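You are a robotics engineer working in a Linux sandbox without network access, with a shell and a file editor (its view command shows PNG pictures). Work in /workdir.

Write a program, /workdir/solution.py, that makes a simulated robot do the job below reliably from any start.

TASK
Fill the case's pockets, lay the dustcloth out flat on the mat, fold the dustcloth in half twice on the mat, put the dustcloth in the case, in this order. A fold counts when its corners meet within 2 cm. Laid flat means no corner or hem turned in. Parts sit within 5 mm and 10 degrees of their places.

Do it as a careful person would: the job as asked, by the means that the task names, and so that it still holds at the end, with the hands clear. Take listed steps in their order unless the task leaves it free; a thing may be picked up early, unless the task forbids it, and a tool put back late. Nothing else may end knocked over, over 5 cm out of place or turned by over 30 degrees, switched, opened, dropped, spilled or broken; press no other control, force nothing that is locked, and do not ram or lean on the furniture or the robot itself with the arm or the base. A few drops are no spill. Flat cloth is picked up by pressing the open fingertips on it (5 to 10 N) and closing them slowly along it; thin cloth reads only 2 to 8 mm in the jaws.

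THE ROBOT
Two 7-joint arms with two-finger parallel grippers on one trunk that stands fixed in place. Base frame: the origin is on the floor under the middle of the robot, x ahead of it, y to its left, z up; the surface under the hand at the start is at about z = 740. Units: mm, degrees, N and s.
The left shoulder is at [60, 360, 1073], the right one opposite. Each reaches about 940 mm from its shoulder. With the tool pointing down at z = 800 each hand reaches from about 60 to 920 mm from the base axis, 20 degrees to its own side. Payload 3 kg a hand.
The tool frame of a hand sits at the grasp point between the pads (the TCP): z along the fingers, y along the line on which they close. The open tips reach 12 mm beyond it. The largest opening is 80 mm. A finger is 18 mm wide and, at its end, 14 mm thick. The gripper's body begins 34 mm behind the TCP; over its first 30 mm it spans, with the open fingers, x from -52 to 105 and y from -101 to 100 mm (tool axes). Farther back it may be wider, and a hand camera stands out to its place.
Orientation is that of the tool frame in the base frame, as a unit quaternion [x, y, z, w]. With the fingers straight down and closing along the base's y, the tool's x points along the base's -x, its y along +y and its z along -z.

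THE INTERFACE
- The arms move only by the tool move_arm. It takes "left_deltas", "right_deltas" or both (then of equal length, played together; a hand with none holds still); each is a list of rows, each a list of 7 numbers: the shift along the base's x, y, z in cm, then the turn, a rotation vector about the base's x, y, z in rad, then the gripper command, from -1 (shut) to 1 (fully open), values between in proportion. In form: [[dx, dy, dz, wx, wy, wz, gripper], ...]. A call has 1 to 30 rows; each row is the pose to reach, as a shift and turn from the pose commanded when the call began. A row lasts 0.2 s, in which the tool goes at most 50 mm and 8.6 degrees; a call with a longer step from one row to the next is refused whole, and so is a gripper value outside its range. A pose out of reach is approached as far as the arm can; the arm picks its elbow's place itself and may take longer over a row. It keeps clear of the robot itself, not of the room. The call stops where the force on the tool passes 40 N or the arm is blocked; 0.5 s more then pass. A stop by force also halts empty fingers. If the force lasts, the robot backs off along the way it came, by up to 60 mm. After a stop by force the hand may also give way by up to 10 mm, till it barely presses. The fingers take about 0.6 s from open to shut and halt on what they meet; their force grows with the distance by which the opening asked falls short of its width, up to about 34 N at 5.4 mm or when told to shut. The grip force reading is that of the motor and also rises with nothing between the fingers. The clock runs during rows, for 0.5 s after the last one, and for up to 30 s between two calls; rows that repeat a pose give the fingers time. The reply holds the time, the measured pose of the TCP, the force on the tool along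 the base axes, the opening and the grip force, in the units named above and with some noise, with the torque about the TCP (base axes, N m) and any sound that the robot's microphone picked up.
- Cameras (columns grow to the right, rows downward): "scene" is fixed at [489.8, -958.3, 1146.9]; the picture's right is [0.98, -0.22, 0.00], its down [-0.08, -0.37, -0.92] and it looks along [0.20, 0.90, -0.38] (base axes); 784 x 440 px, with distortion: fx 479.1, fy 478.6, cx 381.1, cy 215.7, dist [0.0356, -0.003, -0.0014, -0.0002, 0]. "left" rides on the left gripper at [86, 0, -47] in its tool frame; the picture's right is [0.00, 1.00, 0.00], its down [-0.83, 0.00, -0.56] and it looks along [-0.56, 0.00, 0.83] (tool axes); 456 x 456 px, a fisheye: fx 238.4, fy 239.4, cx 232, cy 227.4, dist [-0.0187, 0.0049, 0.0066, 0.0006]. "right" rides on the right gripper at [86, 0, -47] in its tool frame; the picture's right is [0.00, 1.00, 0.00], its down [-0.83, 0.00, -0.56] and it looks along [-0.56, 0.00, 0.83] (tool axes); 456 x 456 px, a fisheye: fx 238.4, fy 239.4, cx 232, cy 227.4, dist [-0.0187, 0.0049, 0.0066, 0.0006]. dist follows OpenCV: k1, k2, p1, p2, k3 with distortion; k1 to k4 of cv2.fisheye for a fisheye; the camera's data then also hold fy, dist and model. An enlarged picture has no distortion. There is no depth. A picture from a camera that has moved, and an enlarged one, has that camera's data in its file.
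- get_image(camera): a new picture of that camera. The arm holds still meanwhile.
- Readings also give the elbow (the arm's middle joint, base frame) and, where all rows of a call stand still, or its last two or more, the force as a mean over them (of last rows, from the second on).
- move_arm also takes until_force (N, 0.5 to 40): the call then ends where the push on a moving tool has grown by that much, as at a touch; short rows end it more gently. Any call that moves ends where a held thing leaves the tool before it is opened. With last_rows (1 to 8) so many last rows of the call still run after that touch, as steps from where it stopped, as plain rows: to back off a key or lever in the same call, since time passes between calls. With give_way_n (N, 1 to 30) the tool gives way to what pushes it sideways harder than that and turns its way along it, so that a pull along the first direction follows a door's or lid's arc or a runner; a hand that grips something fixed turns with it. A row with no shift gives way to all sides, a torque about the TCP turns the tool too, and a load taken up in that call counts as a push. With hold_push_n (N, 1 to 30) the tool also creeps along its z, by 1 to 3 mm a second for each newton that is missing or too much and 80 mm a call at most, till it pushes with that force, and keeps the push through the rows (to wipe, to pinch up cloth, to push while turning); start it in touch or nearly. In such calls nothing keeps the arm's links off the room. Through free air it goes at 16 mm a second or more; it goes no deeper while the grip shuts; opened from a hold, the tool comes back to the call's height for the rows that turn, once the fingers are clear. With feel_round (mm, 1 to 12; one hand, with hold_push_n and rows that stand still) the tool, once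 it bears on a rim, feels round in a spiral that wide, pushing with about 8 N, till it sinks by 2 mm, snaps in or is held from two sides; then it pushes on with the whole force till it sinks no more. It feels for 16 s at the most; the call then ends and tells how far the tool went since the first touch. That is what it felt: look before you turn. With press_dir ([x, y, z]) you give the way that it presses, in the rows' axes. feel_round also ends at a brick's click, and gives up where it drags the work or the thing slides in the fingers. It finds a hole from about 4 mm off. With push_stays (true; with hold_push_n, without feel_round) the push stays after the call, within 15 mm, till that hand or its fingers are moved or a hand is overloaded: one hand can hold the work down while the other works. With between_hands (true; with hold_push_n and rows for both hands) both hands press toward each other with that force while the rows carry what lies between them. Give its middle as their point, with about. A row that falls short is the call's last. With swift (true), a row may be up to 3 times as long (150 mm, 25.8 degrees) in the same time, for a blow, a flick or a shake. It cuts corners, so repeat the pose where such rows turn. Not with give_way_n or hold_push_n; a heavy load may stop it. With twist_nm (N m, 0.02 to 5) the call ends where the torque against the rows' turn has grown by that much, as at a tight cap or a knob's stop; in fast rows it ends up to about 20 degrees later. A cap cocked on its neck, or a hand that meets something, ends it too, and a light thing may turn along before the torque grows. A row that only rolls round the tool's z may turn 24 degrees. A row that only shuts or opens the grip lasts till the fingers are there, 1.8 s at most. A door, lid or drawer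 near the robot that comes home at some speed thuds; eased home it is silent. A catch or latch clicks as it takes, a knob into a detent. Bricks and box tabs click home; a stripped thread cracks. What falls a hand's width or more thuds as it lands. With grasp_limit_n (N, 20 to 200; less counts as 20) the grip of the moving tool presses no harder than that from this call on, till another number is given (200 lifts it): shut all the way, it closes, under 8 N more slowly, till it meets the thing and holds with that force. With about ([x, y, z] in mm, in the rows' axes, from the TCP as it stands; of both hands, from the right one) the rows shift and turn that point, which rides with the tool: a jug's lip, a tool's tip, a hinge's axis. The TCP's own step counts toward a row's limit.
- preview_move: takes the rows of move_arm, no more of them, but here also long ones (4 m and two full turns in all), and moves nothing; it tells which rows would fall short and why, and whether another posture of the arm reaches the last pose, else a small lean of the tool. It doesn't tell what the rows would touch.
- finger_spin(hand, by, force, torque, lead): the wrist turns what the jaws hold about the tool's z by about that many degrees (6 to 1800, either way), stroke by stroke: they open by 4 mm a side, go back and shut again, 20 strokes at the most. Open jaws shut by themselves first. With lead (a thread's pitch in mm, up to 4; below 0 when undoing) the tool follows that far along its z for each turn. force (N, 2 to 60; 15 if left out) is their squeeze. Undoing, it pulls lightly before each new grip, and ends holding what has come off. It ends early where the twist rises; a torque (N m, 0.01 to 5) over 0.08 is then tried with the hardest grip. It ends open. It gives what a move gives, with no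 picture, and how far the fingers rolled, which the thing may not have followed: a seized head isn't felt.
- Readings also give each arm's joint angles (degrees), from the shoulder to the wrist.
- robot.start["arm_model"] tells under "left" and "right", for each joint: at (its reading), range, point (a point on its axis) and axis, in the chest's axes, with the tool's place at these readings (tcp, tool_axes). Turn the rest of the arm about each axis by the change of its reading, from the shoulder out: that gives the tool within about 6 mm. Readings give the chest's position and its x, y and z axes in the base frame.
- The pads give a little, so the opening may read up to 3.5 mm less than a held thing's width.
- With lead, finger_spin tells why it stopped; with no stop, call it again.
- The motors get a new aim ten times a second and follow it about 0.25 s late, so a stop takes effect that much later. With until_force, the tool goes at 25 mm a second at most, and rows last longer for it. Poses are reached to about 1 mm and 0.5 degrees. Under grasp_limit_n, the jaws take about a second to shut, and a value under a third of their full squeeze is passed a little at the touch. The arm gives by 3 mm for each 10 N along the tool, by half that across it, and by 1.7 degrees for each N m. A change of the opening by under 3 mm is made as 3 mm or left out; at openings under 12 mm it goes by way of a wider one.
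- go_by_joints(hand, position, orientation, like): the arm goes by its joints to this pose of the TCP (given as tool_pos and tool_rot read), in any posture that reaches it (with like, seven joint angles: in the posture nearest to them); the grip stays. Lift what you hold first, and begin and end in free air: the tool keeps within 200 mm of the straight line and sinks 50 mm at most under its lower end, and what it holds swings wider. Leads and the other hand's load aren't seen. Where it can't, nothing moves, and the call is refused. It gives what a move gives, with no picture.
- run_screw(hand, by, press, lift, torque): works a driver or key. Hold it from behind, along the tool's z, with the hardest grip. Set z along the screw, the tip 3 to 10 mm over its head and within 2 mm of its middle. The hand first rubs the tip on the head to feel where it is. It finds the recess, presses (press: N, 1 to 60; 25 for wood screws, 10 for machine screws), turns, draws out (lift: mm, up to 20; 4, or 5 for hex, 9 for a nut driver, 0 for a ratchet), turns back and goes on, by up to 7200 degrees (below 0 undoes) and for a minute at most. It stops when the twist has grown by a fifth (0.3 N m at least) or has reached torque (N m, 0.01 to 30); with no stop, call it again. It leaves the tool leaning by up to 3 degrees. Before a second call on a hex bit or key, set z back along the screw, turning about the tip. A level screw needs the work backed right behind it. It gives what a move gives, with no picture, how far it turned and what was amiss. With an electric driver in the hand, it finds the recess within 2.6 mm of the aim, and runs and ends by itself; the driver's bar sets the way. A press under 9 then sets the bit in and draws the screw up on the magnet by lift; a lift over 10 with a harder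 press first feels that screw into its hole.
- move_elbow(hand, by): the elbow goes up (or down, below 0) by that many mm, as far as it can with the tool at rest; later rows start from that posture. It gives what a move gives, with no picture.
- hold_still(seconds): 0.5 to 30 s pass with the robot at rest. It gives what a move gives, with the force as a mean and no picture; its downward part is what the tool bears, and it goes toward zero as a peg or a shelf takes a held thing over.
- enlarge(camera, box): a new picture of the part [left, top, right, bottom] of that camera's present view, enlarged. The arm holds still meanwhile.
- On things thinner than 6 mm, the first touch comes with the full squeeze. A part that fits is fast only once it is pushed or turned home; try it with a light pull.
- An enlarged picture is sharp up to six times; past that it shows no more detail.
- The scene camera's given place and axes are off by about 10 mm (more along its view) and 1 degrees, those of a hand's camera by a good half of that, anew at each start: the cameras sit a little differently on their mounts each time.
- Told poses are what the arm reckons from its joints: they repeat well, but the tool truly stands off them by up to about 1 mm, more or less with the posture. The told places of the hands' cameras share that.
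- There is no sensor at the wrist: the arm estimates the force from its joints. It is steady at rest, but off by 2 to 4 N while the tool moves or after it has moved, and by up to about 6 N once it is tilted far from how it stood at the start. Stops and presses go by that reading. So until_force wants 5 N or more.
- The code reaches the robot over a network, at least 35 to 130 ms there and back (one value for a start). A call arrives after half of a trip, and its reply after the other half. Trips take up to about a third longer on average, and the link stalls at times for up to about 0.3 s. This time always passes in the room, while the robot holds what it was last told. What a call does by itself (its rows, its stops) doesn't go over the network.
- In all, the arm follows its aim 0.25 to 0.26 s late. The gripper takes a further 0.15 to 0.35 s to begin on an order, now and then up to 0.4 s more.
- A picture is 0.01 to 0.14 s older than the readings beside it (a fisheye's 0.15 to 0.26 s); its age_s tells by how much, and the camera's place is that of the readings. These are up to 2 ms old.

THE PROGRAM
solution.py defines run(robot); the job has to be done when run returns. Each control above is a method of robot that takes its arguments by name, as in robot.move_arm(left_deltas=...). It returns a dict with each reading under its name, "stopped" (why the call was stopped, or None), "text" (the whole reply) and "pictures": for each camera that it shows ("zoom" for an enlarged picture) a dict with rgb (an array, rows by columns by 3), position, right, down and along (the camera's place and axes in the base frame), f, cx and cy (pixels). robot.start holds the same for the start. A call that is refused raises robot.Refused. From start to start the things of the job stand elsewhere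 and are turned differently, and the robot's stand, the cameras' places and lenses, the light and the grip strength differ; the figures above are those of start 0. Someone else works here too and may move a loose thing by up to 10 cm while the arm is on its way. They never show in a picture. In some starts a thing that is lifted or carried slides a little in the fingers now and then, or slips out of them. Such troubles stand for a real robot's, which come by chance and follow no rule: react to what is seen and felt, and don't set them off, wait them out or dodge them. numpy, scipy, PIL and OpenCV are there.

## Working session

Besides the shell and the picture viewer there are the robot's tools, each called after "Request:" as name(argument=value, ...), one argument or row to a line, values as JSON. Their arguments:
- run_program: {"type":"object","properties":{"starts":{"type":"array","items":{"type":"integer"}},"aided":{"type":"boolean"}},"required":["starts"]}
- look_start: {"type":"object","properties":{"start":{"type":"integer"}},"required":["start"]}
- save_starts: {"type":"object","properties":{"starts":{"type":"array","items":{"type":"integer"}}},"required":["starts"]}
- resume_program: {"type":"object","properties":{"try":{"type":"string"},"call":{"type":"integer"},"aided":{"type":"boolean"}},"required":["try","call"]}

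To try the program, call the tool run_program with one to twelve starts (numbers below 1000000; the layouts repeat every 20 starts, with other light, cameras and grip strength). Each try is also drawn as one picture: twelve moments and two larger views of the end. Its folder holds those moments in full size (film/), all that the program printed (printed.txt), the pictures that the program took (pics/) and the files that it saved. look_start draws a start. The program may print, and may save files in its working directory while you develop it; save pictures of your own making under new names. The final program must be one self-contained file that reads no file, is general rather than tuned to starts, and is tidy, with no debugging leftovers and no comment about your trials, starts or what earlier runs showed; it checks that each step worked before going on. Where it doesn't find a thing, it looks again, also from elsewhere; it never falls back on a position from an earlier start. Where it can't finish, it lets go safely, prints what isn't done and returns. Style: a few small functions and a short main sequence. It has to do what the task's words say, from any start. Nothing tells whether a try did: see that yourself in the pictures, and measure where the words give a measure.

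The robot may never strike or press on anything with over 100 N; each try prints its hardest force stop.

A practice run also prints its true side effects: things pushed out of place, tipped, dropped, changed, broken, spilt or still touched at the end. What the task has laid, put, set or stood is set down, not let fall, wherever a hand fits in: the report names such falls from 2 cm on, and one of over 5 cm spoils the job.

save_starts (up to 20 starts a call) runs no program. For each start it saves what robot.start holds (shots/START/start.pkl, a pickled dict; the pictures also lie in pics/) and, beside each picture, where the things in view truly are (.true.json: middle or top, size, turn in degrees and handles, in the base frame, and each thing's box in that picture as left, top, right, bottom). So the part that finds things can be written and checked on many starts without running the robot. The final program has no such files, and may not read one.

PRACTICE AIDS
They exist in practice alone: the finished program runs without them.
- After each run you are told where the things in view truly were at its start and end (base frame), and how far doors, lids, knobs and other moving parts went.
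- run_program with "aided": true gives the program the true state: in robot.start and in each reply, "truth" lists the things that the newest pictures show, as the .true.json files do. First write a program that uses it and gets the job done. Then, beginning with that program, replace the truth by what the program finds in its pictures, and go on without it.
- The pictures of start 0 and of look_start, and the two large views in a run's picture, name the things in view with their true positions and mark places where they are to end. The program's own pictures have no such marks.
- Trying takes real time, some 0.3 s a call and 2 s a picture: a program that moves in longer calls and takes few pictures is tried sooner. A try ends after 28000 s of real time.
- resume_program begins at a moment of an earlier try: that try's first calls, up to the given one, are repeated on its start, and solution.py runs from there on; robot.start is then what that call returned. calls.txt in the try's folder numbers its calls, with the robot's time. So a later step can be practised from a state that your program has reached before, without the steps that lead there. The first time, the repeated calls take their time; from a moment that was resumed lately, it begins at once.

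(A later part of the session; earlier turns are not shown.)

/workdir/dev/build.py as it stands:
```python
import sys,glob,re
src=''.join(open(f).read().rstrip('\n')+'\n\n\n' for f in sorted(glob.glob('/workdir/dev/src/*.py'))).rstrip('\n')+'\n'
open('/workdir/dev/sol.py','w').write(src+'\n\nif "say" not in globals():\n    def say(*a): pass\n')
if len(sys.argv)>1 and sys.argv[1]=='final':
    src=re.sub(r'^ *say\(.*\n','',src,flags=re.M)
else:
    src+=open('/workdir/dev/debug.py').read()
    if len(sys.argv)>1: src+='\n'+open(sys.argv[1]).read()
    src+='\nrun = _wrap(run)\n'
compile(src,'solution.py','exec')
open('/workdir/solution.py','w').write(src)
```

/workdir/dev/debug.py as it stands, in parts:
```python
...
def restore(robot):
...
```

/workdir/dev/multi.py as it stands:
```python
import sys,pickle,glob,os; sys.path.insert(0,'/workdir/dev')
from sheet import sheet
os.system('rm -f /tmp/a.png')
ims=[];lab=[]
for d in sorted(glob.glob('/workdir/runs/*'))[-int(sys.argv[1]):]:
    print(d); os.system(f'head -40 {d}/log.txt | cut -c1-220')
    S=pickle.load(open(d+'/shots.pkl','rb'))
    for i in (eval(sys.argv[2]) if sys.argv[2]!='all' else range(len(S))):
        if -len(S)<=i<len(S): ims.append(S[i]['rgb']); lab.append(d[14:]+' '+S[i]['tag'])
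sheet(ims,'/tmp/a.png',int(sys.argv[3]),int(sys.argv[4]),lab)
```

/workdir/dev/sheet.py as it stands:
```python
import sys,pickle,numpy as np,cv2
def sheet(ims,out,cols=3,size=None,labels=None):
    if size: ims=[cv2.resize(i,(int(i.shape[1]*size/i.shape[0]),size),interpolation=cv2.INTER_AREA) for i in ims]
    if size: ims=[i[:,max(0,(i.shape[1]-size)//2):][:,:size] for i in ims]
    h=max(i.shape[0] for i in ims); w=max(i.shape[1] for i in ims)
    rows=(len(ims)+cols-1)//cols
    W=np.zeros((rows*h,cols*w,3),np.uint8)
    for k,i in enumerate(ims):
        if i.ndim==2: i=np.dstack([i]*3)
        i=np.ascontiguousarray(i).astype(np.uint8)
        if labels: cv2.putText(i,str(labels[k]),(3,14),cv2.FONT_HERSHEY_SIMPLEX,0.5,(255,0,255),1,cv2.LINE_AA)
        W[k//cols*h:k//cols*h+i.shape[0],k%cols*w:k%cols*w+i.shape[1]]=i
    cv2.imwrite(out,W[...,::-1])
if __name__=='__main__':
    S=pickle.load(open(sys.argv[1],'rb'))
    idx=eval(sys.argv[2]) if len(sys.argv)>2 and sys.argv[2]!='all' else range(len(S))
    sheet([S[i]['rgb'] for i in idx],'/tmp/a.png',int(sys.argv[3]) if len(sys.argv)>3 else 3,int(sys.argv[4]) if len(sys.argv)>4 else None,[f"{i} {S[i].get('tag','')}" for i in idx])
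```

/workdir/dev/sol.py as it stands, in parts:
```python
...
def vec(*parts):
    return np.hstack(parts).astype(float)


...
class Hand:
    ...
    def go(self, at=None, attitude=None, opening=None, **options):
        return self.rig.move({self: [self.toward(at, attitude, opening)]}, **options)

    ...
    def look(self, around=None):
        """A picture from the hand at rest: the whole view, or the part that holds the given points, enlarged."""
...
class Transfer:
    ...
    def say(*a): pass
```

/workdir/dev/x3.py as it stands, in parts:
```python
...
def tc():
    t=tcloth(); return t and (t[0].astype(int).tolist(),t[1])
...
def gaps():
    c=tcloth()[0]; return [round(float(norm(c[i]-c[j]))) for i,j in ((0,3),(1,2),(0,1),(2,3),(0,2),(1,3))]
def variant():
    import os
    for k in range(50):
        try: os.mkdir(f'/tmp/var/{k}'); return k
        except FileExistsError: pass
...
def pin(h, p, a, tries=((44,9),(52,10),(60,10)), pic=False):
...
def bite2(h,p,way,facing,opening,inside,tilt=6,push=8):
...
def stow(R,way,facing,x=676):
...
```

```bash
cd /workdir; cat dev/src/40_parts.py; cat dev/x2.py; tail -22 runs/092*/solution.py; cat runs/092*/log.txt | cut -c1-250 | head -30
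```

```text
# ---------------------------------------------------------------- filling the pockets

@dataclass
class Transfer:
    """How a hand takes a part and where it lets go: held is the part's pose in the tool frame."""
    hand: Hand
    held: Pose
    target: Pose
    width: float

    @property
    def opening(self):
        return min(self.width + 22, FULL_OPENING)

    def waypoint(self, pose, rise=0.0):
        tool = pose * self.held.inverse()
        return self.hand.waypoint(tool.at + rise * UP, attitude_of(tool.rot))


def grips(part, pose):
    at = pose(part.grip_height * UP)
    if is_upright(pose):
        facings, leans = pose.yaw + np.arange(0, 360, 15 if part.is_round else 90), (20, 30, 10, 0, 40)
    else:
        at[2] = max(at[2] + 3, pose(part.body)[:, 2].min() + 18)
        facings, leans = bearing(pose.rot.apply(-UP)) + np.array([0, 180]), (45, -20, 25, 0)
    return [Pose(at, tool_turn((facing, lean, 0))) for lean in leans for facing in facings]


def seat_depth(part):
    return 35 if part is DRIVER else POCKET_DEPTH


def seats(bench, part):
    pocket = bench.pocket(part)
    return [pocket * Pose(-seat_depth(part) * UP, turn(yaw)) for yaw in range(0, 360, 15 if part.is_round else 180)]


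def plan_transfer(bench, hand, part, pose, targets, may_drop=0.0):
    """The handiest way to take the part to one of the target poses without touching anything else, or None."""
    def strain(tool):
        facing, lean, _ = attitude_of(tool.rot)
        return abs(wrap(facing - bearing(tool.at - hand.shoulder) - 15 * hand.side)) / 3 + abs(lean - 20)

    def possible(tool, opening, slack):
        return hand.reaches(tool.at, attitude_of(tool.rot)) and bench.overlap(heights, tool(hand_points(opening))) <= slack

    for margin in (15, 6):
        heights = bench.heights(margin, without=part)
        for grip in sorted(grips(part, pose), key=strain):
            held = grip.inverse() * pose
            transfer = Transfer(hand, held, None, np.ptp(held(part.body)[:, 1]))
            if possible(grip, transfer.opening, 0):
                for transfer.target in sorted(targets, key=lambda target: strain(target * held.inverse())):
                    if possible(transfer.target * held.inverse(), min(transfer.width + 12, FULL_OPENING), may_drop):
                        return transfer
    return None


def plan_filling(bench, part, pose):
    return plan_transfer(bench, bench.rig.right, part, pose, seats(bench, part), 15 if part is DRIVER else 8)


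def plan_shift(bench, part):
    """A move of the part to a free spot on the mat from which it can be put in its pocket."""
    pose, heights = bench.parts[part], bench.heights(24, without=part)
    spots = bench.mat(lattice(range(-140, 60, 30), range(-170, 150, 30), [0]))
    for spot in sorted(spots, key=lambda spot: norm(spot - pose.at) + norm(spot - bench.rig.right.shoulder)):
        for way in (-30, -140, 170) if not is_upright(pose) else (0,):
            rot = turn(way - bearing(pose.rot.apply(-UP))) if not is_upright(pose) else turn(-pose.yaw)
            target = Pose(spot, rot) * Pose(-vec(pose(part.body).mean(0)[:2], pose(part.body)[:, 2].min()), turn(0)) * pose
            if bench.overlap(heights, target(part.body)) < 2 and plan_filling(bench, part, target):
                yaws = range(0, 360, 30) if part.is_round and is_upright(pose) else (0,)
                for hand in bench.rig.hands[::-1]:
                    transfer = plan_transfer(bench, hand, part, pose, [target * Pose(0 * UP, turn(yaw)) for yaw in yaws])
                    if transfer:
                        return transfer
    return None


def over(hand, point, attitude):
    """The waypoint that has the camera straight above a point."""
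    attitude = attitude[0], max(attitude[1], 10), 0
    return hand.waypoint(point + 150 * UP - tool_turn(attitude).apply(LENS), attitude)


def surroundings(points, margin=14):
    return np.vstack([points + margin * way for way in COMPASS[::9]])


def case_in_view(bench, view):
    return filled_hull(view.rgb.shape, view.pixels(bench.case(lattice(range(-175, 176, 25), (-125, 125), (0, 46)))))


def locate_parts(bench, parts):
    """Looks for the parts on and around the mat, from further places as long as any is missing."""
    missing = list(parts)
    for shift in ((-40, 0), (-110, 130), (-110, -130), (60, 130), (60, -130)):
        view = survey(bench, bench.rig.right, bench.mat.at + vec(shift, 0))
        for part in list(missing):
            pose = find_part(view, part, bench.mat.at[2], hidden=case_in_view(bench, view))
            if pose and view.clear(pose(part.body)).all():
                bench.parts[part] = pose
                missing.remove(part)
        if not missing:
            break
    for part in missing:
        bench.parts.pop(part, None)


def locate_pocket(bench, part, attitude, load=np.zeros((0, 3))):
    """Looks straight down into the part's pocket and puts the case's known place right by it."""
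    hand = bench.rig.right
    for _ in range(3):
        expected = bench.pocket(part)
        bench.travel(hand, over(hand, expected.at, attitude), load, without=part if len(load) else None)
        pocket = find_pocket(hand.look(surroundings(expected(part.pocket), 20)), part, expected)
        if pocket:
            bench.case = Pose(pocket.at, pocket.rot) * Pose(-vec(part.pocket_at, CASE_SIZE[2]), turn(0))
            if norm(pocket.at - expected.at) < 8:
                return True
        else:
            bench.travel(hand, hand.gazing(bench.case.at + [60, 0, 0], 380, attitude), load)
            bench.case = find_case(hand.look()) or bench.case
    return False


def holds(transfer):
    return transfer.width - 8 < transfer.hand.reading("width") < transfer.width + 3


def take(bench, part, transfer):
    """Looks at the part from straight above and grips it. Tells whether it is in the hand."""
    hand, pose = transfer.hand, bench.parts[part]
    floor = pose(part.body)[:, 2].min()
    bench.travel(hand, over(hand, pose(part.shape.mean(0)), transfer.waypoint(pose)[3:6]))
    seen = find_part(hand.look(surroundings(pose(part.body))), part, floor, near=pose(part.shape.mean(0)))
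    if not seen or norm(seen.at - pose.at) > 12:
        return False
    if is_upright(pose):
        seen.rot = turn(pose.yaw + (0 if part.is_round else wrap(seen.yaw - pose.yaw, 180)))
    else:
        seen.rot = turn(wrap(bearing(seen.rot.apply(UP)) - bearing(pose.rot.apply(UP)))) * pose.rot
    bench.parts[part], grip = seen, transfer.waypoint(seen)
    say("take", part.name, seen.at, truth(part.name) and truth(part.name)["centre"], grip)
    bench.travel(hand, vec(grip[:6], transfer.opening))
    if hand.go(grip[:3], grip[3:6], until_force=12) and hand.go(grip[:3], grip[3:6]):
        bench.rig.play({hand: [hand.toward(opening=0)] * 3})
        transfer.held = hand.pose.inverse() * seen
        say("gripped", hand.reading("width"), transfer.width, hand.pose.at - grip[:3], hand.reading("contact_force"))
        transfer.held.at[1] -= transfer.held(part.shape.mean(0))[1]
        if holds(transfer):
            hand.look()
            return True
    let_go(transfer, transfer.opening)
    return False


def let_go(transfer, opening=None):
    hand = transfer.hand
    opening = opening or min(transfer.width + 12, FULL_OPENING)
    hand.rig.move({hand: [hand.toward(opening=opening)] * 3 + [hand.toward(hand.pose.at + 45 * UP, opening=opening)]}, speed=20)


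def set_down(bench, part, transfer):
    hand, goal = transfer.hand, transfer.waypoint(transfer.target, -1)
    bench.travel(hand, goal, transfer.held(part.body), without=part)
    if holds(transfer):
        hand.go(goal[:3], goal[3:6], until_force=6)
    let_go(transfer)
    bench.parts[part] = transfer.target


def insert(bench, part, transfer):
    """Lowers the held part into its pocket, feeling for it if it meets the rim, and lets go."""
    hand, rig, load = transfer.hand, bench.rig, transfer.held(part.body)
    yaw = transfer.target.yaw - bench.case.yaw
    if part is not DRIVER and not locate_pocket(bench, part, transfer.waypoint(transfer.target)[3:6], load):
        return False
    seat = bench.pocket(part) * Pose(-seat_depth(part) * UP, turn(yaw))
    above, goal = transfer.waypoint(seat, seat_depth(part) + 5), transfer.waypoint(seat)
    goal[2] += max(bench.overlap(bench.heights(6, part), (seat * transfer.held.inverse())(hand_points(transfer.width + 12))), 0)
    bench.travel(hand, above, load, without=part)
    rig.move({hand: [above] * 2}, speed=10)
    hand.look()
    if not holds(transfer):
        return False
    hand.go(above[:3], above[3:6])
    hand.go(goal[:3], goal[3:6], until_force=8)
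    depth = bench.foam_z - (hand.pose * transfer.held).at[2]
    say("insert", part.name, "depth", depth, "aimed", seat_depth(part) - (goal[2] - transfer.waypoint(seat)[2]), hand.pose.at - goal[:3], hand.reading("contact_force"), goal)
    if depth < 3.5:
        rig.play({hand: [hand.toward()] * 2}, hold_push_n=8, feel_round=5, press_dir=[0, 0, -1])
        say("felt", hand.pose.at - goal[:3], rig.readings["text"][:200])
        hand.go(vec(hand.pose.at[:2], goal[2]), until_force=8)
        depth = bench.foam_z - (hand.pose * transfer.held).at[2]
    if depth < 3.5:
        return False
    let_go(transfer)
    bench.parts[part] = seat
    return True


def fill_pocket(bench, part, loose):
    for _ in range(6):
        locate_parts(bench, loose)
        if part not in bench.parts:
            continue
        filling = plan_filling(bench, part, bench.parts[part])
        transfer = filling or plan_shift(bench, part)
        say("plan", part.name, bool(filling), transfer and transfer.hand.name, transfer and transfer.waypoint(bench.parts[part]), transfer and transfer.waypoint(transfer.target))
        if transfer is None:
            return False
        if filling and part is DRIVER and not locate_pocket(bench, part, (-10, 25, 0)):
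            continue
        if transfer.hand is bench.rig.left:
            bench.travel(bench.rig.right, parking(bench.rig.right))
        try:
            if take(bench, part, transfer):
                if filling and insert(bench, part, transfer):
                    return True
                transfer.target = bench.parts[part] if filling else transfer.target
                set_down(bench, part, transfer)
        except Mishap as mishap:
            say("mishap", mishap)
            if holds(transfer):
                transfer.target = bench.parts[part]
                set_down(bench, part, transfer)
            else:
                let_go(transfer)
        if transfer.hand is bench.rig.left:
            bench.travel(bench.rig.left, parking(bench.rig.left))
    return False


def fill_pockets(bench):
    bench.travel(bench.rig.left, parking(bench.rig.left))
    loose = list(PARTS)
    for part in 2 * PARTS:
        if part in loose and fill_pocket(bench, part, loose):
            loose.remove(part)
    if loose:
        raise Trouble("not in its pocket: " + ", ".join(part.name for part in loose))
def run(robot):
    bench=Bench(Rig(robot))
    first_look(bench); say(bench.mat.at,bench.case.at,bench.case.yaw)
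    calibrate(bench)
    checkpoint(bench,'cpa')
    try: fill_pockets(bench)
    except Trouble as e: say(e)
    survey(bench,bench.rig.right,bench.case.at+[80,0,0],250)
    bench.travel(bench.rig.right,parking(bench.rig.right))
    checkpoint(bench,'cpb')
    rig.move({R:[B(-340,860,20),B(-420,815,10),B(-480,778,0)]},speed=10,spin=3); say(tc(),gaps())
    rig.move({R:[R.toward(opening=24)]*2+[R.toward(R.pose.at+[0,-15,10],opening=24),R.toward(R.pose.at+[0,-20,100],opening=24)]},speed=10)
    rig.move({R:[R.gazing(vec(676,-410,744),260,(f,10,0))]}); R.look(vec(676,-410,744)+block(200,250,40)); say('STOWED',tc(),gaps())
def run(robot):
    bench=restore(robot); rig=bench.rig; L,R=rig.hands
    far=bench.extra['far']; ys=dict(zip(rig.hands,bench.extra['ys'])); T=50; YAW=5
    J=lambda: say(L.reading('joint angles'),L.reading('elbow'),R.reading('joint angles'),R.reading('elbow'))
    x0=tips(L)[0]; xe=2*far[0]-291-x0-13; say(x0,xe)
    def F(s,z,t): return {h:at_tip(h,vec(x0+s*(xe-x0),ys[h],z),tipped(tipped((90*h.side,0,0),t,0),YAW*np.sin(np.radians(T)),-90*h.side)) for h in rig.hands}
    ws=F(0.03,775,48),F(0.2,825,35),F(0.45,850,15),F(0.7,825,0),F(0.9,782,-5),F(1,762,-5)
    rig.move(chain(rig,*ws),speed=12,spin=4); say(tc(),gaps())
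    rig.move({h:[h.toward(opening=20)]*3+[h.toward(h.pose.at+[4,0,35],opening=20),h.toward(h.pose.at+[-20,30*h.side,90],opening=20)] for h in rig.hands},speed=8); J()
    for h in rig.hands: rig.readings=robot.move_elbow(hand=h.name,by=200)
    J()
    rig.move({L:[L.waypoint(vec(550,250,950),(90,0,0))]}); J()
    for h in rig.hands: rig.readings=robot.move_elbow(hand=h.name,by=200)
    J()
    top(rig); say('FOLD2',gaps()); J(); checkpoint(bench,'cpx')
    bite2(R,vec(657,-14,0),0,-90,36,15)
    stow(R,0,-90)

run = _wrap(run)
restored /workdir/runs/091_start4/cpx_524.pkl 0.39999999999998614
[524 t906.0] 526.3 771.7
[526 t913.5] ([[774, 67, 783], [773, 66, 780], [801, 68, 743], [796, 68, 758]], 0.26) [33, 46, 3, 16, 48, 32]
[527 t917.9] [ -5.3  59.9  41.   68.6 -32.1  66.6 -55.9] [ 368.1  333.9 1177. ] [ -6.9  56.7  38.   72.7 -29.2  64.4 -58.1] [ 363.9 -346.1 1192. ]
[529 t920.9] [ 11.9  52.4  12.8  69.7  -5.6  62.2 -67.3] [ 349.1  280.  1202.1] [ 15.4  49.6   4.2  73.4   2.3  60.8 -72.9] [ 342.  -276.1 1214.9]
[530 t923.0] [ -0.9   2.2  13.5 135.6  -0.6  42.  -77.1] [ 152.   341.9 1386. ] [ 15.4  49.7   4.3  73.4   2.2  60.8 -72.8] [ 342.  -276.1 1214.9]
[532 t924.8] [ -0.8   2.2  13.5 135.5  -0.7  42.2 -77.1] [ 153.1  342.  1385.9] [ 15.4  49.6   4.3  73.4   2.2  60.8 -72.8] [ 342.  -276.1 1214.9]
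[536 t930.7] ([[806, 68, 753], [801, 66, 756], [801, 68, 743], [801, 69, 744]], 0.26)
[536 t930.7] FOLD2 [10, 13, 6, 1, 11, 12]
[536 t930.7] [ -3.7 -17.    7.3 140.2   2.6  56.9 -88. ] [  46.1  348.9 1399. ] [  14.5   19.    16.   102.4  -21.8   43.2 -137.2] [ 226.1 -293.8 1346.1]
[537 t931.9] CHECKPOINT cpx 537
[542 t942.7] bite 0.0 [19.   0.4  0.4] ([[805, 67, 753], [799, 65, 756], [801, 69, 743], [801, 69, 744]], 0.24) [10, 14, 7, 1, 11, 13]
   [stop] 545 stopped in row 3 (right hand): the held thing left the tool; the comma [0.9, 0.1, 0.1] [1.6, -1.7, 1.2]
real 61 cpu 1
```

```bash
cd /workdir; rm -rf /tmp/var; mkdir /tmp/var; cat dev/xp.py > dev/x3.py; cat >> dev/x3.py <<'EOF'
def run(robot):
    bench=restore(robot); rig=bench.rig; L,R=rig.hands; v=variant(); say('VAR',v)
    if v in (0,3):
        ins,op=(9,44) if v==0 else (4,52)
        R.go(vec(657,-14,900),(-180,0,0))
        pin(R,vec(657+ins,-14,0),(-180,0,0),tries=((op,9),(60,10)),pic=True); R.look(); say(tc(),gaps())
        stow(R,0,-180)
    else:
        R.go(vec(657,-14,900),(-90,0,0))
        if v==1: bite2(R,vec(657,-14,0),0,-90,44,22,tilt=0,push=14)
        else: bite2(R,vec(657,-14,0),0,-90,50,30,tilt=0,push=22)
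        stow(R,0,-90)
EOF
python3 dev/build.py dev/x3.py
```

```text
(no output)
```

Request:
resume_program(
  try="092_start4",
  call=537,
  aided=true,
)

```text
start 4: the program ran to its end; ended at 985 s after 21 calls; force stops 0; side effects: none; picture: runs/093_start4/film.png
truly, at the start (base frame, mm): grease pot middle [625.0, 47.0, 763.0], turned 94.0 degrees; thread lock bottle middle [718.0, 119.0, 782.0], turned 86.0 degrees; tape roll middle [808.0, -160.0, 754.0], turned -58.0 degrees; wax stick middle [802.0, 55.0, 773.0], turned -166.0 degrees; bit box middle [664.0, -173.0, 756.0], turned 96.0 degrees; short screwdriver middle [761.0, -34.0, 756.0], turned -142.0 degrees; dustcloth middle [804.0, 258.0, 764.0], its own corners [[733.0, 298.0, 741.0], [778.0, 188.0, 740.0], [819.0, 167.0, 741.0], [877.0, 369.0, 743.0]], 24% lying open; mat top [745.0, -50.0, 742.0], turned -90.0 degrees; case top [676.0, -410.0, 744.0], turned -90.0 degrees
truly, at the end (base frame, mm): grease pot middle [888.0, -325.0, 793.0], turned 45.0 degrees; thread lock bottle middle [894.0, -399.0, 812.0], turned 52.0 degrees; tape roll middle [814.0, -332.0, 784.0], turned -87.0 degrees; wax stick middle [814.0, -404.0, 803.0], turned 169.0 degrees; bit box middle [812.0, -482.0, 786.0], turned 90.0 degrees; short screwdriver middle [891.0, -480.0, 794.0], turned 135.0 degrees; dustcloth middle [682.0, -364.0, 762.0], its own corners [[731.0, -229.0, 752.0], [655.0, -349.0, 759.0], [642.0, -339.0, 747.0], [700.0, -250.0, 743.0]], 27% lying open; mat top [745.0, -50.0, 742.0], turned -90.0 degrees; case top [676.0, -410.0, 744.0], turned -90.0 degrees; blue kit case middle [750.0, -410.0, 763.0], turned -90.0 degrees
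```

Request:
resume_program(
  try="092_start4",
  call=537,
  aided=true,
)

```text
start 4: the program crashed; ended at 947 s after 9 calls; force stops 0; side effects: dust cloth is still touched; picture: runs/094_start4/film.png
truly, at the start (base frame, mm): grease pot middle [625.0, 47.0, 763.0], turned 94.0 degrees; thread lock bottle middle [718.0, 119.0, 782.0], turned 86.0 degrees; tape roll middle [808.0, -160.0, 754.0], turned -58.0 degrees; wax stick middle [802.0, 55.0, 773.0], turned -166.0 degrees; bit box middle [664.0, -173.0, 756.0], turned 96.0 degrees; short screwdriver middle [761.0, -34.0, 756.0], turned -142.0 degrees; dustcloth middle [804.0, 258.0, 764.0], its own corners [[733.0, 298.0, 741.0], [778.0, 188.0, 740.0], [819.0, 167.0, 741.0], [877.0, 369.0, 743.0]], 24% lying open; mat top [745.0, -50.0, 742.0], turned -90.0 degrees; case top [676.0, -410.0, 744.0], turned -90.0 degrees
truly, at the end (base frame, mm): grease pot middle [888.0, -325.0, 793.0], turned 45.0 degrees; thread lock bottle middle [894.0, -399.0, 812.0], turned 52.0 degrees; tape roll middle [814.0, -332.0, 784.0], turned -87.0 degrees; wax stick middle [814.0, -404.0, 803.0], turned 169.0 degrees; bit box middle [812.0, -482.0, 786.0], turned 90.0 degrees; short screwdriver middle [891.0, -480.0, 794.0], turned 135.0 degrees; dustcloth middle [732.0, -14.0, 747.0], its own corners [[805.0, 67.0, 754.0], [782.0, 65.0, 751.0], [801.0, 70.0, 743.0], [801.0, 70.0, 745.0]], 22% lying open; mat top [745.0, -50.0, 742.0], turned -90.0 degrees; case top [676.0, -410.0, 744.0], turned -90.0 degrees; leaflet middle [1067.0, -87.0, 873.0], turned -91.0 degrees; blue kit case middle [750.0, -410.0, 763.0], turned -90.0 degrees
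Traceback (most recent call last):
  File "solution.py", line 925, in run
    try: fn(rec)
         ~~^^^^^
  File "solution.py", line 1173, in run
    stow(R,0,-90)
    ~~~~^^^^^^^^^
  File "solution.py", line 1154, in stow
    rig.move({R:[R.toward(at+[0,0,15],opening=0)]},speed=5)
    ~~~~~~~~^^^^^^^^^^^^^^^^^^^^^^^^^^^^^^^^^^^^^^^^^^^^^^^
  File "solution.py", line 347, in move
    raise Mishap("a pose was out of reach")
<run_path>.Mishap: a pose was out of reach
```

Request:
resume_program(
  try="092_start4",
  call=537,
  aided=true,
)

```text
start 4: the program crashed; ended at 947 s after 9 calls; force stops 0; side effects: dust cloth is still touched; picture: runs/095_start4/film.png
truly, at the start (base frame, mm): grease pot middle [625.0, 47.0, 763.0], turned 94.0 degrees; thread lock bottle middle [718.0, 119.0, 782.0], turned 86.0 degrees; tape roll middle [808.0, -160.0, 754.0], turned -58.0 degrees; wax stick middle [802.0, 55.0, 773.0], turned -166.0 degrees; bit box middle [664.0, -173.0, 756.0], turned 96.0 degrees; short screwdriver middle [761.0, -34.0, 756.0], turned -142.0 degrees; dustcloth middle [804.0, 258.0, 764.0], its own corners [[733.0, 298.0, 741.0], [778.0, 188.0, 740.0], [819.0, 167.0, 741.0], [877.0, 369.0, 743.0]], 24% lying open; mat top [745.0, -50.0, 742.0], turned -90.0 degrees; case top [676.0, -410.0, 744.0], turned -90.0 degrees
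truly, at the end (base frame, mm): grease pot middle [888.0, -325.0, 793.0], turned 45.0 degrees; thread lock bottle middle [894.0, -399.0, 812.0], turned 52.0 degrees; tape roll middle [814.0, -332.0, 784.0], turned -87.0 degrees; wax stick middle [814.0, -404.0, 803.0], turned 169.0 degrees; bit box middle [812.0, -482.0, 786.0], turned 90.0 degrees; short screwdriver middle [891.0, -480.0, 794.0], turned 135.0 degrees; dustcloth middle [737.0, -13.0, 747.0], its own corners [[807.0, 69.0, 752.0], [799.0, 69.0, 756.0], [801.0, 69.0, 743.0], [802.0, 70.0, 744.0]], 23% lying open; mat top [745.0, -50.0, 742.0], turned -90.0 degrees; case top [676.0, -410.0, 744.0], turned -90.0 degrees; leaflet middle [1067.0, -87.0, 873.0], turned -91.0 degrees; blue kit case middle [750.0, -410.0, 763.0], turned -90.0 degrees
Traceback (most recent call last):
  File "solution.py", line 925, in run
    try: fn(rec)
         ~~^^^^^
  File "solution.py", line 1173, in run
    stow(R,0,-90)
    ~~~~^^^^^^^^^
  File "solution.py", line 1154, in stow
    rig.move({R:[R.toward(at+[0,0,15],opening=0)]},speed=5)
    ~~~~~~~~^^^^^^^^^^^^^^^^^^^^^^^^^^^^^^^^^^^^^^^^^^^^^^^
  File "solution.py", line 347, in move
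    raise Mishap("a pose was out of reach")
<run_path>.Mishap: a pose was out of reach
```

Request:
resume_program(
  try="092_start4",
  call=537,
  aided=true,
)

```text
start 4: the program ran to its end; ended at 983 s after 21 calls; force stops 0; side effects: none; picture: runs/096_start4/film.png
truly, at the start (base frame, mm): grease pot middle [625.0, 47.0, 763.0], turned 94.0 degrees; thread lock bottle middle [718.0, 119.0, 782.0], turned 86.0 degrees; tape roll middle [808.0, -160.0, 754.0], turned -58.0 degrees; wax stick middle [802.0, 55.0, 773.0], turned -166.0 degrees; bit box middle [664.0, -173.0, 756.0], turned 96.0 degrees; short screwdriver middle [761.0, -34.0, 756.0], turned -142.0 degrees; dustcloth middle [804.0, 258.0, 764.0], its own corners [[733.0, 298.0, 741.0], [778.0, 188.0, 740.0], [819.0, 167.0, 741.0], [877.0, 369.0, 743.0]], 24% lying open; mat top [745.0, -50.0, 742.0], turned -90.0 degrees; case top [676.0, -410.0, 744.0], turned -90.0 degrees
truly, at the end (base frame, mm): grease pot middle [888.0, -325.0, 793.0], turned 45.0 degrees; thread lock bottle middle [894.0, -399.0, 812.0], turned 52.0 degrees; tape roll middle [814.0, -332.0, 784.0], turned -87.0 degrees; wax stick middle [814.0, -404.0, 803.0], turned 169.0 degrees; bit box middle [812.0, -482.0, 786.0], turned 90.0 degrees; short screwdriver middle [891.0, -480.0, 794.0], turned 135.0 degrees; dustcloth middle [682.0, -418.0, 755.0], its own corners [[648.0, -332.0, 752.0], [589.0, -389.0, 745.0], [635.0, -337.0, 745.0], [663.0, -335.0, 750.0]], 22% lying open; mat top [745.0, -50.0, 742.0], turned -90.0 degrees; case top [676.0, -410.0, 744.0], turned -90.0 degrees; blue kit case middle [750.0, -410.0, 763.0], turned -90.0 degrees
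```

```bash
cd /workdir; for r in runs/09[3-6]*; do echo $r; cut -c1-220 $r/log.txt | head -16; done; python3 dev/multi.py 4 all 5 300
```

```text
runs/093_start4
restored /workdir/runs/092_start4/cpx_537.pkl 0.17320508075684507
[537 t931.9] VAR 0
[544 t953.5] closed right z 758.1 dt 10.6 WIDTH 2.0 2.0
[546 t954.6] ([[794, 69, 752], [781, 64, 753], [791, 71, 743], [790, 71, 744]], 0.23) [9, 16, 14, 1, 10, 15]
[549 t961.4] HANG 2.0 ([[775, 50, 743], [836, 40, 858], [762, -1, 791], [743, 57, 743]], 0.14) [33, 108, 131, 78, 71, 149]
[552 t969.6] ([[769, -62, 743], [676, -134, 836], [692, -190, 762], [700, -38, 748]], 0.19) [73, 94, 150, 153, 151, 132]
[554 t978.2] ([[731, -228, 755], [654, -351, 764], [647, -341, 746], [701, -250, 743]], 0.27) [39, 22, 145, 106, 141, 113]
[558 t984.5] STOWED ([[731, -229, 752], [655, -349, 759], [642, -339, 747], [700, -250, 743]], 0.27) [39, 20, 142, 106, 142, 110]
real 107 cpu 2
runs/094_start4
restored /workdir/runs/092_start4/cpx_537.pkl 0.17320508075684507
[537 t931.9] VAR 1
[543 t944.5] bite 2.3 [20.6  2.7  1.8] ([[806, 67, 753], [797, 63, 755], [801, 69, 743], [802, 69, 744]], 0.23) [10, 14, 10, 1, 11, 13]
real 29 cpu 1
runs/095_start4
restored /workdir/runs/092_start4/cpx_537.pkl 0.17320508075684507
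[537 t931.9] VAR 2
[543 t944.8] bite 2.3 [23.3  4.6  1.8] ([[808, 69, 751], [800, 69, 755], [801, 69, 743], [802, 70, 743]], 0.23) [10, 12, 9, 1, 11, 12]
real 27 cpu 1
runs/096_start4
restored /workdir/runs/092_start4/cpx_537.pkl 0.17320508075684507
[537 t931.9] VAR 3
[544 t954.4] closed right z 757.9 dt 11.8 WIDTH 2.0 2.0
[546 t955.5] ([[793, 69, 753], [780, 64, 752], [791, 71, 743], [791, 70, 745]], 0.23) [8, 16, 14, 2, 10, 14]
[549 t961.5] HANG 2.0 ([[787, 16, 808], [818, 42, 852], [741, 0, 795], [765, 10, 801]], 0.12) [24, 105, 60, 27, 50, 80]
[552 t969.0] ([[657, -215, 771], [626, -149, 839], [648, -271, 775], [664, -248, 768]], 0.13) [34, 140, 100, 29, 57, 128]
[554 t976.7] ([[648, -332, 752], [588, -389, 745], [635, -337, 745], [663, -335, 749]], 0.21) [16, 70, 83, 28, 16, 93]
[558 t983.0] STOWED ([[648, -332, 752], [589, -389, 745], [635, -337, 745], [663, -335, 750]], 0.22) [15, 69, 82, 29, 16, 92]
real 99 cpu 2
restored /workdir/runs/092_start4/cpx_537.pkl 0.17320508075684507
[537 t931.9] VAR 0
[544 t953.5] closed right z 758.1 dt 10.6 WIDTH 2.0 2.0
[546 t954.6] ([[794, 69, 752], [781, 64, 753], [791, 71, 743], [790, 71, 744]], 0.23) [9, 16, 14, 1, 10, 15]
[549 t961.4] HANG 2.0 ([[775, 50, 743], [836, 40, 858], [762, -1, 791], [743, 57, 743]], 0.14) [33, 108, 131, 78, 71, 149]
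[552 t969.6] ([[769, -62, 743], [676, -134, 836], [692, -190, 762], [700, -38, 748]], 0.19) [73, 94, 150, 153, 151, 132]
[554 t978.2] ([[731, -228, 755], [654, -351, 764], [647, -341, 746], [701, -250, 743]], 0.27) [39, 22, 145, 106, 141, 113]
[558 t984.5] STOWED ([[731, -229, 752], [655, -349, 759], [642, -339, 747], [700, -250, 743]], 0.27) [39, 20, 142, 106, 142, 110]
real 107 cpu 2
restored /workdir/runs/092_start4/cpx_537.pkl 0.17320508075684507
[537 t931.9] VAR 1
[543 t944.5] bite 2.3 [20.6  2.7  1.8] ([[806, 67, 753], [797, 63, 755], [801, 69, 743], [802, 69, 744]], 0.23) [10, 14, 10, 1, 11, 13]
real 29 cpu 1
restored /workdir/runs/092_start4/cpx_537.pkl 0.17320508075684507
[537 t931.9] VAR 2
[543 t944.8] bite 2.3 [23.3  4.6  1.8] ([[808, 69, 751], [800, 69, 755], [801, 69, 743], [802, 70, 743]], 0.23) [10, 12, 9, 1, 11, 12]
real 27 cpu 1
restored /workdir/runs/092_start4/cpx_537.pkl 0.17320508075684507
[537 t931.9] VAR 3
[544 t954.4] closed right z 757.9 dt 11.8 WIDTH 2.0 2.0
[546 t955.5] ([[793, 69, 753], [780, 64, 752], [791, 71, 743], [791, 70, 745]], 0.23) [8, 16, 14, 2, 10, 14]
[549 t961.5] HANG 2.0 ([[787, 16, 808], [818, 42, 852], [741, 0, 795], [765, 10, 801]], 0.12) [24, 105, 60, 27, 50, 80]
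[552 t969.0] ([[657, -215, 771], [626, -149, 839], [648, -271, 775], [664, -248, 768]], 0.13) [34, 140, 100, 29, 57, 128]
[554 t976.7] ([[648, -332, 752], [588, -389, 745], [635, -337, 745], [663, -335, 749]], 0.21) [16, 70, 83, 28, 16, 93]
[558 t983.0] STOWED ([[648, -332, 752], [589, -389, 745], [635, -337, 745], [663, -335, 750]], 0.22) [15, 69, 82, 29, 16, 92]
real 99 cpu 2
/workdir/runs/093_start4
/workdir/runs/094_start4
/workdir/runs/095_start4
/workdir/runs/096_start4
```

View /tmp/a.png

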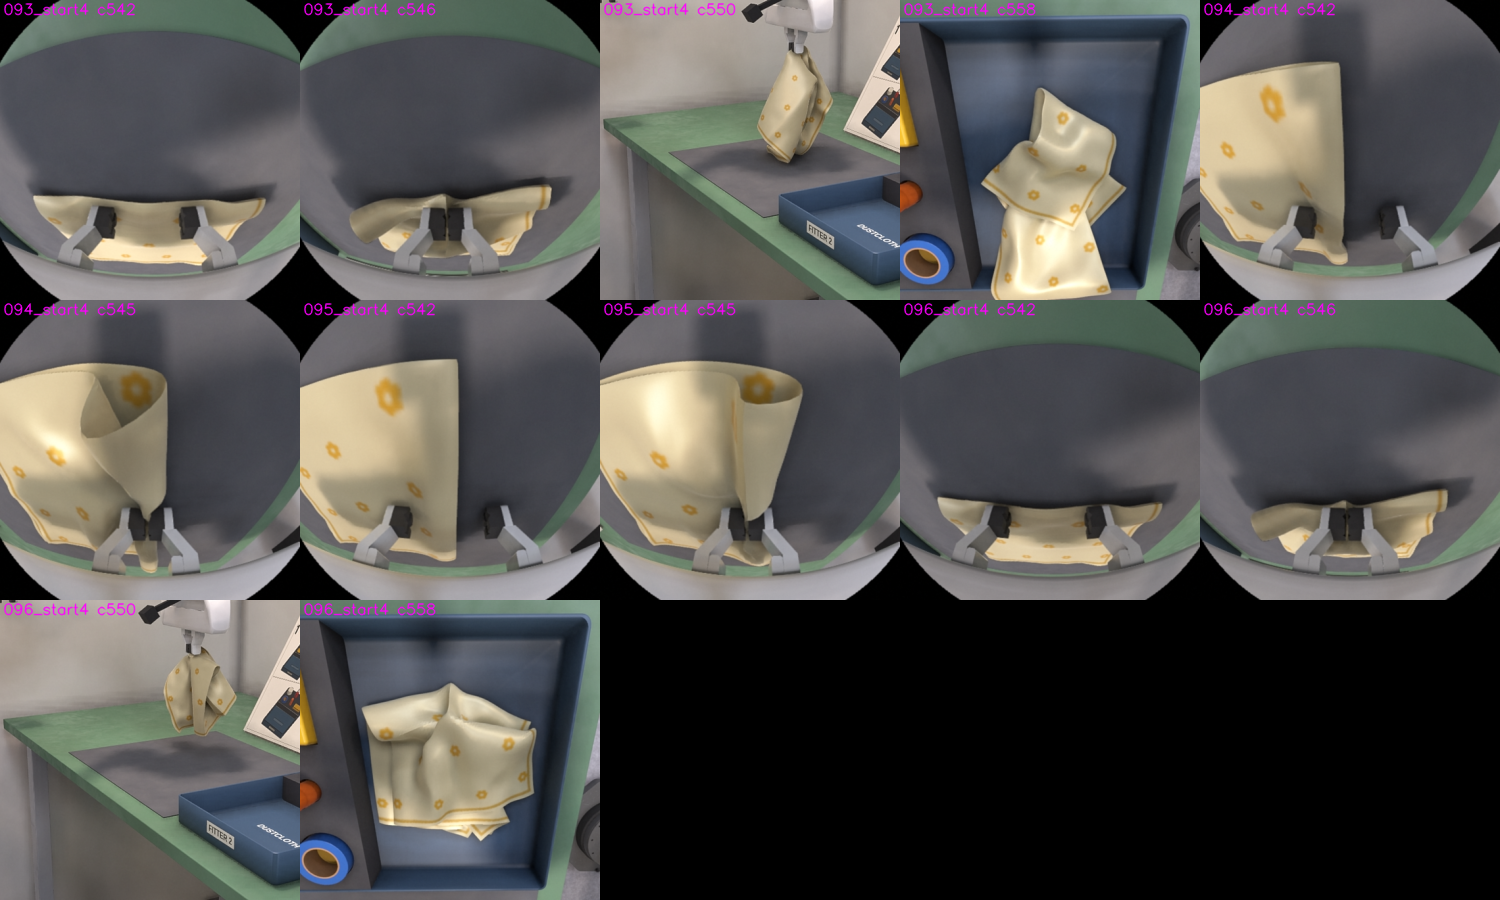

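```bash
cd /workdir; rm -rf /tmp/var; mkdir /tmp/var; sed -i 's|    rig.move({R:\[R.toward(at+\[0,0,15\],opening=0)\]},speed=5)|    rig.play({R:[R.toward(at+[0,0,z],opening=0) for z in (5,10,15)]}); say("lifted",R.pose.at-at)|' dev/xp.py; cat dev/xp.py > dev/x3.py; cat >> dev/x3.py <<'EOF'
def run(robot):
    bench=restore(robot); rig=bench.rig; L,R=rig.hands; v=variant(); say('VAR',v)
    R.go(vec(657,-14,900),(-90,0,0))
    if v==0: bite2(R,vec(657,-14,0),0,-90,44,22,tilt=0,push=14)
    elif v==1: bite2(R,vec(657,-14,0),0,-90,50,30,tilt=0,push=22)
    else: bite2(R,vec(657,15,0),0,-90,50,30,tilt=0,push=22)
    stow(R,0,-90,676+(29 if v==2 else 0)*-1)
EOF
python3 dev/build.py dev/x3.py
```

```text
(no output)
```

Request:
resume_program(
  try="092_start4",
  call=537,
  aided=true,
)

```text
start 4: the program ran to its end; ended at 974 s after 20 calls; force stops 0; side effects: none; picture: runs/097_start4/film.png
truly, at the start (base frame, mm): grease pot middle [625.0, 47.0, 763.0], turned 94.0 degrees; thread lock bottle middle [718.0, 119.0, 782.0], turned 86.0 degrees; tape roll middle [808.0, -160.0, 754.0], turned -58.0 degrees; wax stick middle [802.0, 55.0, 773.0], turned -166.0 degrees; bit box middle [664.0, -173.0, 756.0], turned 96.0 degrees; short screwdriver middle [761.0, -34.0, 756.0], turned -142.0 degrees; dustcloth middle [804.0, 258.0, 764.0], its own corners [[733.0, 298.0, 741.0], [778.0, 188.0, 740.0], [819.0, 167.0, 741.0], [877.0, 369.0, 743.0]], 24% lying open; mat top [745.0, -50.0, 742.0], turned -90.0 degrees; case top [676.0, -410.0, 744.0], turned -90.0 degrees
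truly, at the end (base frame, mm): grease pot middle [888.0, -325.0, 793.0], turned 45.0 degrees; thread lock bottle middle [894.0, -399.0, 812.0], turned 52.0 degrees; tape roll middle [814.0, -332.0, 784.0], turned -87.0 degrees; wax stick middle [814.0, -404.0, 803.0], turned 169.0 degrees; bit box middle [812.0, -482.0, 786.0], turned 90.0 degrees; short screwdriver middle [891.0, -480.0, 794.0], turned 135.0 degrees; dustcloth middle [677.0, -426.0, 748.0], its own corners [[596.0, -350.0, 756.0], [635.0, -349.0, 753.0], [580.0, -368.0, 745.0], [587.0, -360.0, 750.0]], 26% lying open; mat top [745.0, -50.0, 742.0], turned -90.0 degrees; case top [676.0, -410.0, 744.0], turned -90.0 degrees; blue kit case middle [750.0, -410.0, 763.0], turned -90.0 degrees
```

Request:
resume_program(
  try="092_start4",
  call=537,
  aided=true,
)

```text
start 4: the program crashed; ended at 954 s after 13 calls; force stops 0; side effects: dust cloth is still touched; picture: runs/098_start4/film.png
truly, at the start (base frame, mm): grease pot middle [625.0, 47.0, 763.0], turned 94.0 degrees; thread lock bottle middle [718.0, 119.0, 782.0], turned 86.0 degrees; tape roll middle [808.0, -160.0, 754.0], turned -58.0 degrees; wax stick middle [802.0, 55.0, 773.0], turned -166.0 degrees; bit box middle [664.0, -173.0, 756.0], turned 96.0 degrees; short screwdriver middle [761.0, -34.0, 756.0], turned -142.0 degrees; dustcloth middle [804.0, 258.0, 764.0], its own corners [[733.0, 298.0, 741.0], [778.0, 188.0, 740.0], [819.0, 167.0, 741.0], [877.0, 369.0, 743.0]], 24% lying open; mat top [745.0, -50.0, 742.0], turned -90.0 degrees; case top [676.0, -410.0, 744.0], turned -90.0 degrees
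truly, at the end (base frame, mm): grease pot middle [888.0, -325.0, 793.0], turned 45.0 degrees; thread lock bottle middle [894.0, -399.0, 812.0], turned 52.0 degrees; tape roll middle [814.0, -332.0, 784.0], turned -87.0 degrees; wax stick middle [814.0, -404.0, 803.0], turned 169.0 degrees; bit box middle [812.0, -482.0, 786.0], turned 90.0 degrees; short screwdriver middle [891.0, -480.0, 794.0], turned 135.0 degrees; dustcloth middle [782.0, -25.0, 885.0], its own corners [[773.0, 52.0, 807.0], [799.0, 35.0, 817.0], [756.0, 44.0, 812.0], [769.0, 47.0, 812.0]], 8% lying open; mat top [745.0, -50.0, 742.0], turned -90.0 degrees; case top [676.0, -410.0, 744.0], turned -90.0 degrees; leaflet middle [1067.0, -87.0, 873.0], turned -91.0 degrees; blue kit case middle [750.0, -410.0, 763.0], turned -90.0 degrees
Traceback (most recent call last):
  File "solution.py", line 925, in run
    try: fn(rec)
         ~~^^^^^
  File "solution.py", line 1168, in run
    stow(R,0,-90,676+(29 if v==2 else 0)*-1)
    ~~~~^^^^^^^^^^^^^^^^^^^^^^^^^^^^^^^^^^^^
  File "solution.py", line 1158, in stow
    rig.move({R:[B(-200,960,10),B(-225,940,20)]},speed=14,spin=4); rig.rest(1); say(tc(),gaps())
    ~~~~~~~~^^^^^^^^^^^^^^^^^^^^^^^^^^^^^^^^^^^^^^^^^^^^^^^^^^^^^
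  File "solution.py", line 347, in move
    raise Mishap("a pose was out of reach")
<run_path>.Mishap: a pose was out of reach
```

Request:
resume_program(
  try="092_start4",
  call=537,
  aided=true,
)

```text
start 4: the program crashed; ended at 951 s after 10 calls; force stops 0; side effects: dust cloth is still touched; picture: runs/099_start4/film.png
truly, at the start (base frame, mm): grease pot middle [625.0, 47.0, 763.0], turned 94.0 degrees; thread lock bottle middle [718.0, 119.0, 782.0], turned 86.0 degrees; tape roll middle [808.0, -160.0, 754.0], turned -58.0 degrees; wax stick middle [802.0, 55.0, 773.0], turned -166.0 degrees; bit box middle [664.0, -173.0, 756.0], turned 96.0 degrees; short screwdriver middle [761.0, -34.0, 756.0], turned -142.0 degrees; dustcloth middle [804.0, 258.0, 764.0], its own corners [[733.0, 298.0, 741.0], [778.0, 188.0, 740.0], [819.0, 167.0, 741.0], [877.0, 369.0, 743.0]], 24% lying open; mat top [745.0, -50.0, 742.0], turned -90.0 degrees; case top [676.0, -410.0, 744.0], turned -90.0 degrees
truly, at the end (base frame, mm): grease pot middle [888.0, -325.0, 793.0], turned 45.0 degrees; thread lock bottle middle [894.0, -399.0, 812.0], turned 52.0 degrees; tape roll middle [814.0, -332.0, 784.0], turned -87.0 degrees; wax stick middle [814.0, -404.0, 803.0], turned 169.0 degrees; bit box middle [812.0, -482.0, 786.0], turned 90.0 degrees; short screwdriver middle [891.0, -480.0, 794.0], turned 135.0 degrees; dustcloth middle [772.0, 6.0, 857.0], its own corners [[779.0, 75.0, 789.0], [781.0, 69.0, 802.0], [757.0, 69.0, 792.0], [777.0, 69.0, 792.0]], 9% lying open; mat top [745.0, -50.0, 742.0], turned -90.0 degrees; case top [676.0, -410.0, 744.0], turned -90.0 degrees; leaflet middle [1067.0, -87.0, 873.0], turned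 -91.0 degrees
Traceback (most recent call last):
  File "solution.py", line 925, in run
    try: fn(rec)
         ~~^^^^^
  File "solution.py", line 1168, in run
    stow(R,0,-90,676+(29 if v==2 else 0)*-1)
    ~~~~^^^^^^^^^^^^^^^^^^^^^^^^^^^^^^^^^^^^
  File "solution.py", line 1155, in stow
    rig.move({R:[R.toward(at+30*n+90*UP,(facing,0,0)),R.toward(at+100*n+200*UP,(facing,0,0))]},speed=14); rig.rest(0.5); say('HANG',R.reading('width'),tc(),gaps()); side((250,100,500,350))
    ~~~~~~~~^^^^^^^^^^^^^^^^^^^^^^^^^^^^^^^^^^^^^^^^^^^^^^^^^^^^^^^^^^^^^^^^^^^^^^^^^^^^^^^^^^^^^^^^^^^^
  File "solution.py", line 347, in move
    raise Mishap("a pose was out of reach")
<run_path>.Mishap: a pose was out of reach
```

```bash
cd /workdir; python3 dev/multi.py 3 all 4 370 | cut -c1-220
```

```text
restored /workdir/runs/092_start4/cpx_537.pkl 0.17320508075684507
[537 t931.9] VAR 0
[543 t944.4] bite 2.6 [21.1  3.   1.8] ([[806, 68, 752], [798, 64, 756], [801, 69, 743], [801, 69, 744]], 0.23) [9, 14, 10, 1, 10, 13]
[546 t946.8] lifted [ 1.4 -3.6  6.9]
[548 t951.8] HANG 2.3 ([[768, 56, 802], [811, 24, 809], [733, 58, 817], [758, 68, 814]], 0.09) [20, 85, 54, 27, 38, 69]
[551 t959.8] ([[616, -218, 784], [641, -188, 792], [609, -258, 798], [610, -235, 792]], 0.08) [20, 77, 40, 24, 43, 56]
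[553 t967.6] ([[596, -350, 756], [637, -347, 753], [579, -369, 745], [587, -360, 750]], 0.22) [15, 63, 41, 13, 28, 52]
[557 t973.7] STOWED ([[596, -350, 756], [635, -349, 753], [580, -368, 745], [587, -360, 750]], 0.26) [15, 59, 39, 12, 26, 49]
real 97 cpu 2
restored /workdir/runs/092_start4/cpx_537.pkl 0.17320508075684507
[537 t931.9] VAR 1
[543 t944.8] bite 10.6 [23.1  3.3  1.9] ([[807, 69, 751], [802, 67, 756], [801, 69, 743], [802, 70, 743]], 0.24) [9, 13, 7, 1, 10, 13]
[546 t947.2] lifted [ 1.2 -1.8  5.7]
[548 t952.6] HANG 2.6 ([[788, 67, 808], [809, 46, 816], [769, 62, 812], [784, 62, 812]], 0.08) [8, 43, 31, 15, 20, 30]
   [text] 550 ['right handjoint 4 at its end (1 is at the shoulder); short by 9.0 mm and 4.0 degrees)']
real 48 cpu 2
restored /workdir/runs/092_start4/cpx_537.pkl 0.17320508075684507
[537 t931.9] VAR 2
[543 t945.0] bite 9.6 [22.6  3.9  1.8] ([[807, 69, 752], [802, 68, 756], [801, 68, 743], [802, 70, 744]], 0.23) [9, 13, 6, 2, 11, 12]
[546 t947.3] lifted [ 1.9 -3.8  2.9]
   [text] 547 ['right handan: row 16 (row 16: the arm is stretched; short by 12.0 mm and 0.0 degrees)']
real 41 cpu 2
/workdir/runs/097_start4
/workdir/runs/098_start4
/workdir/runs/099_start4
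```

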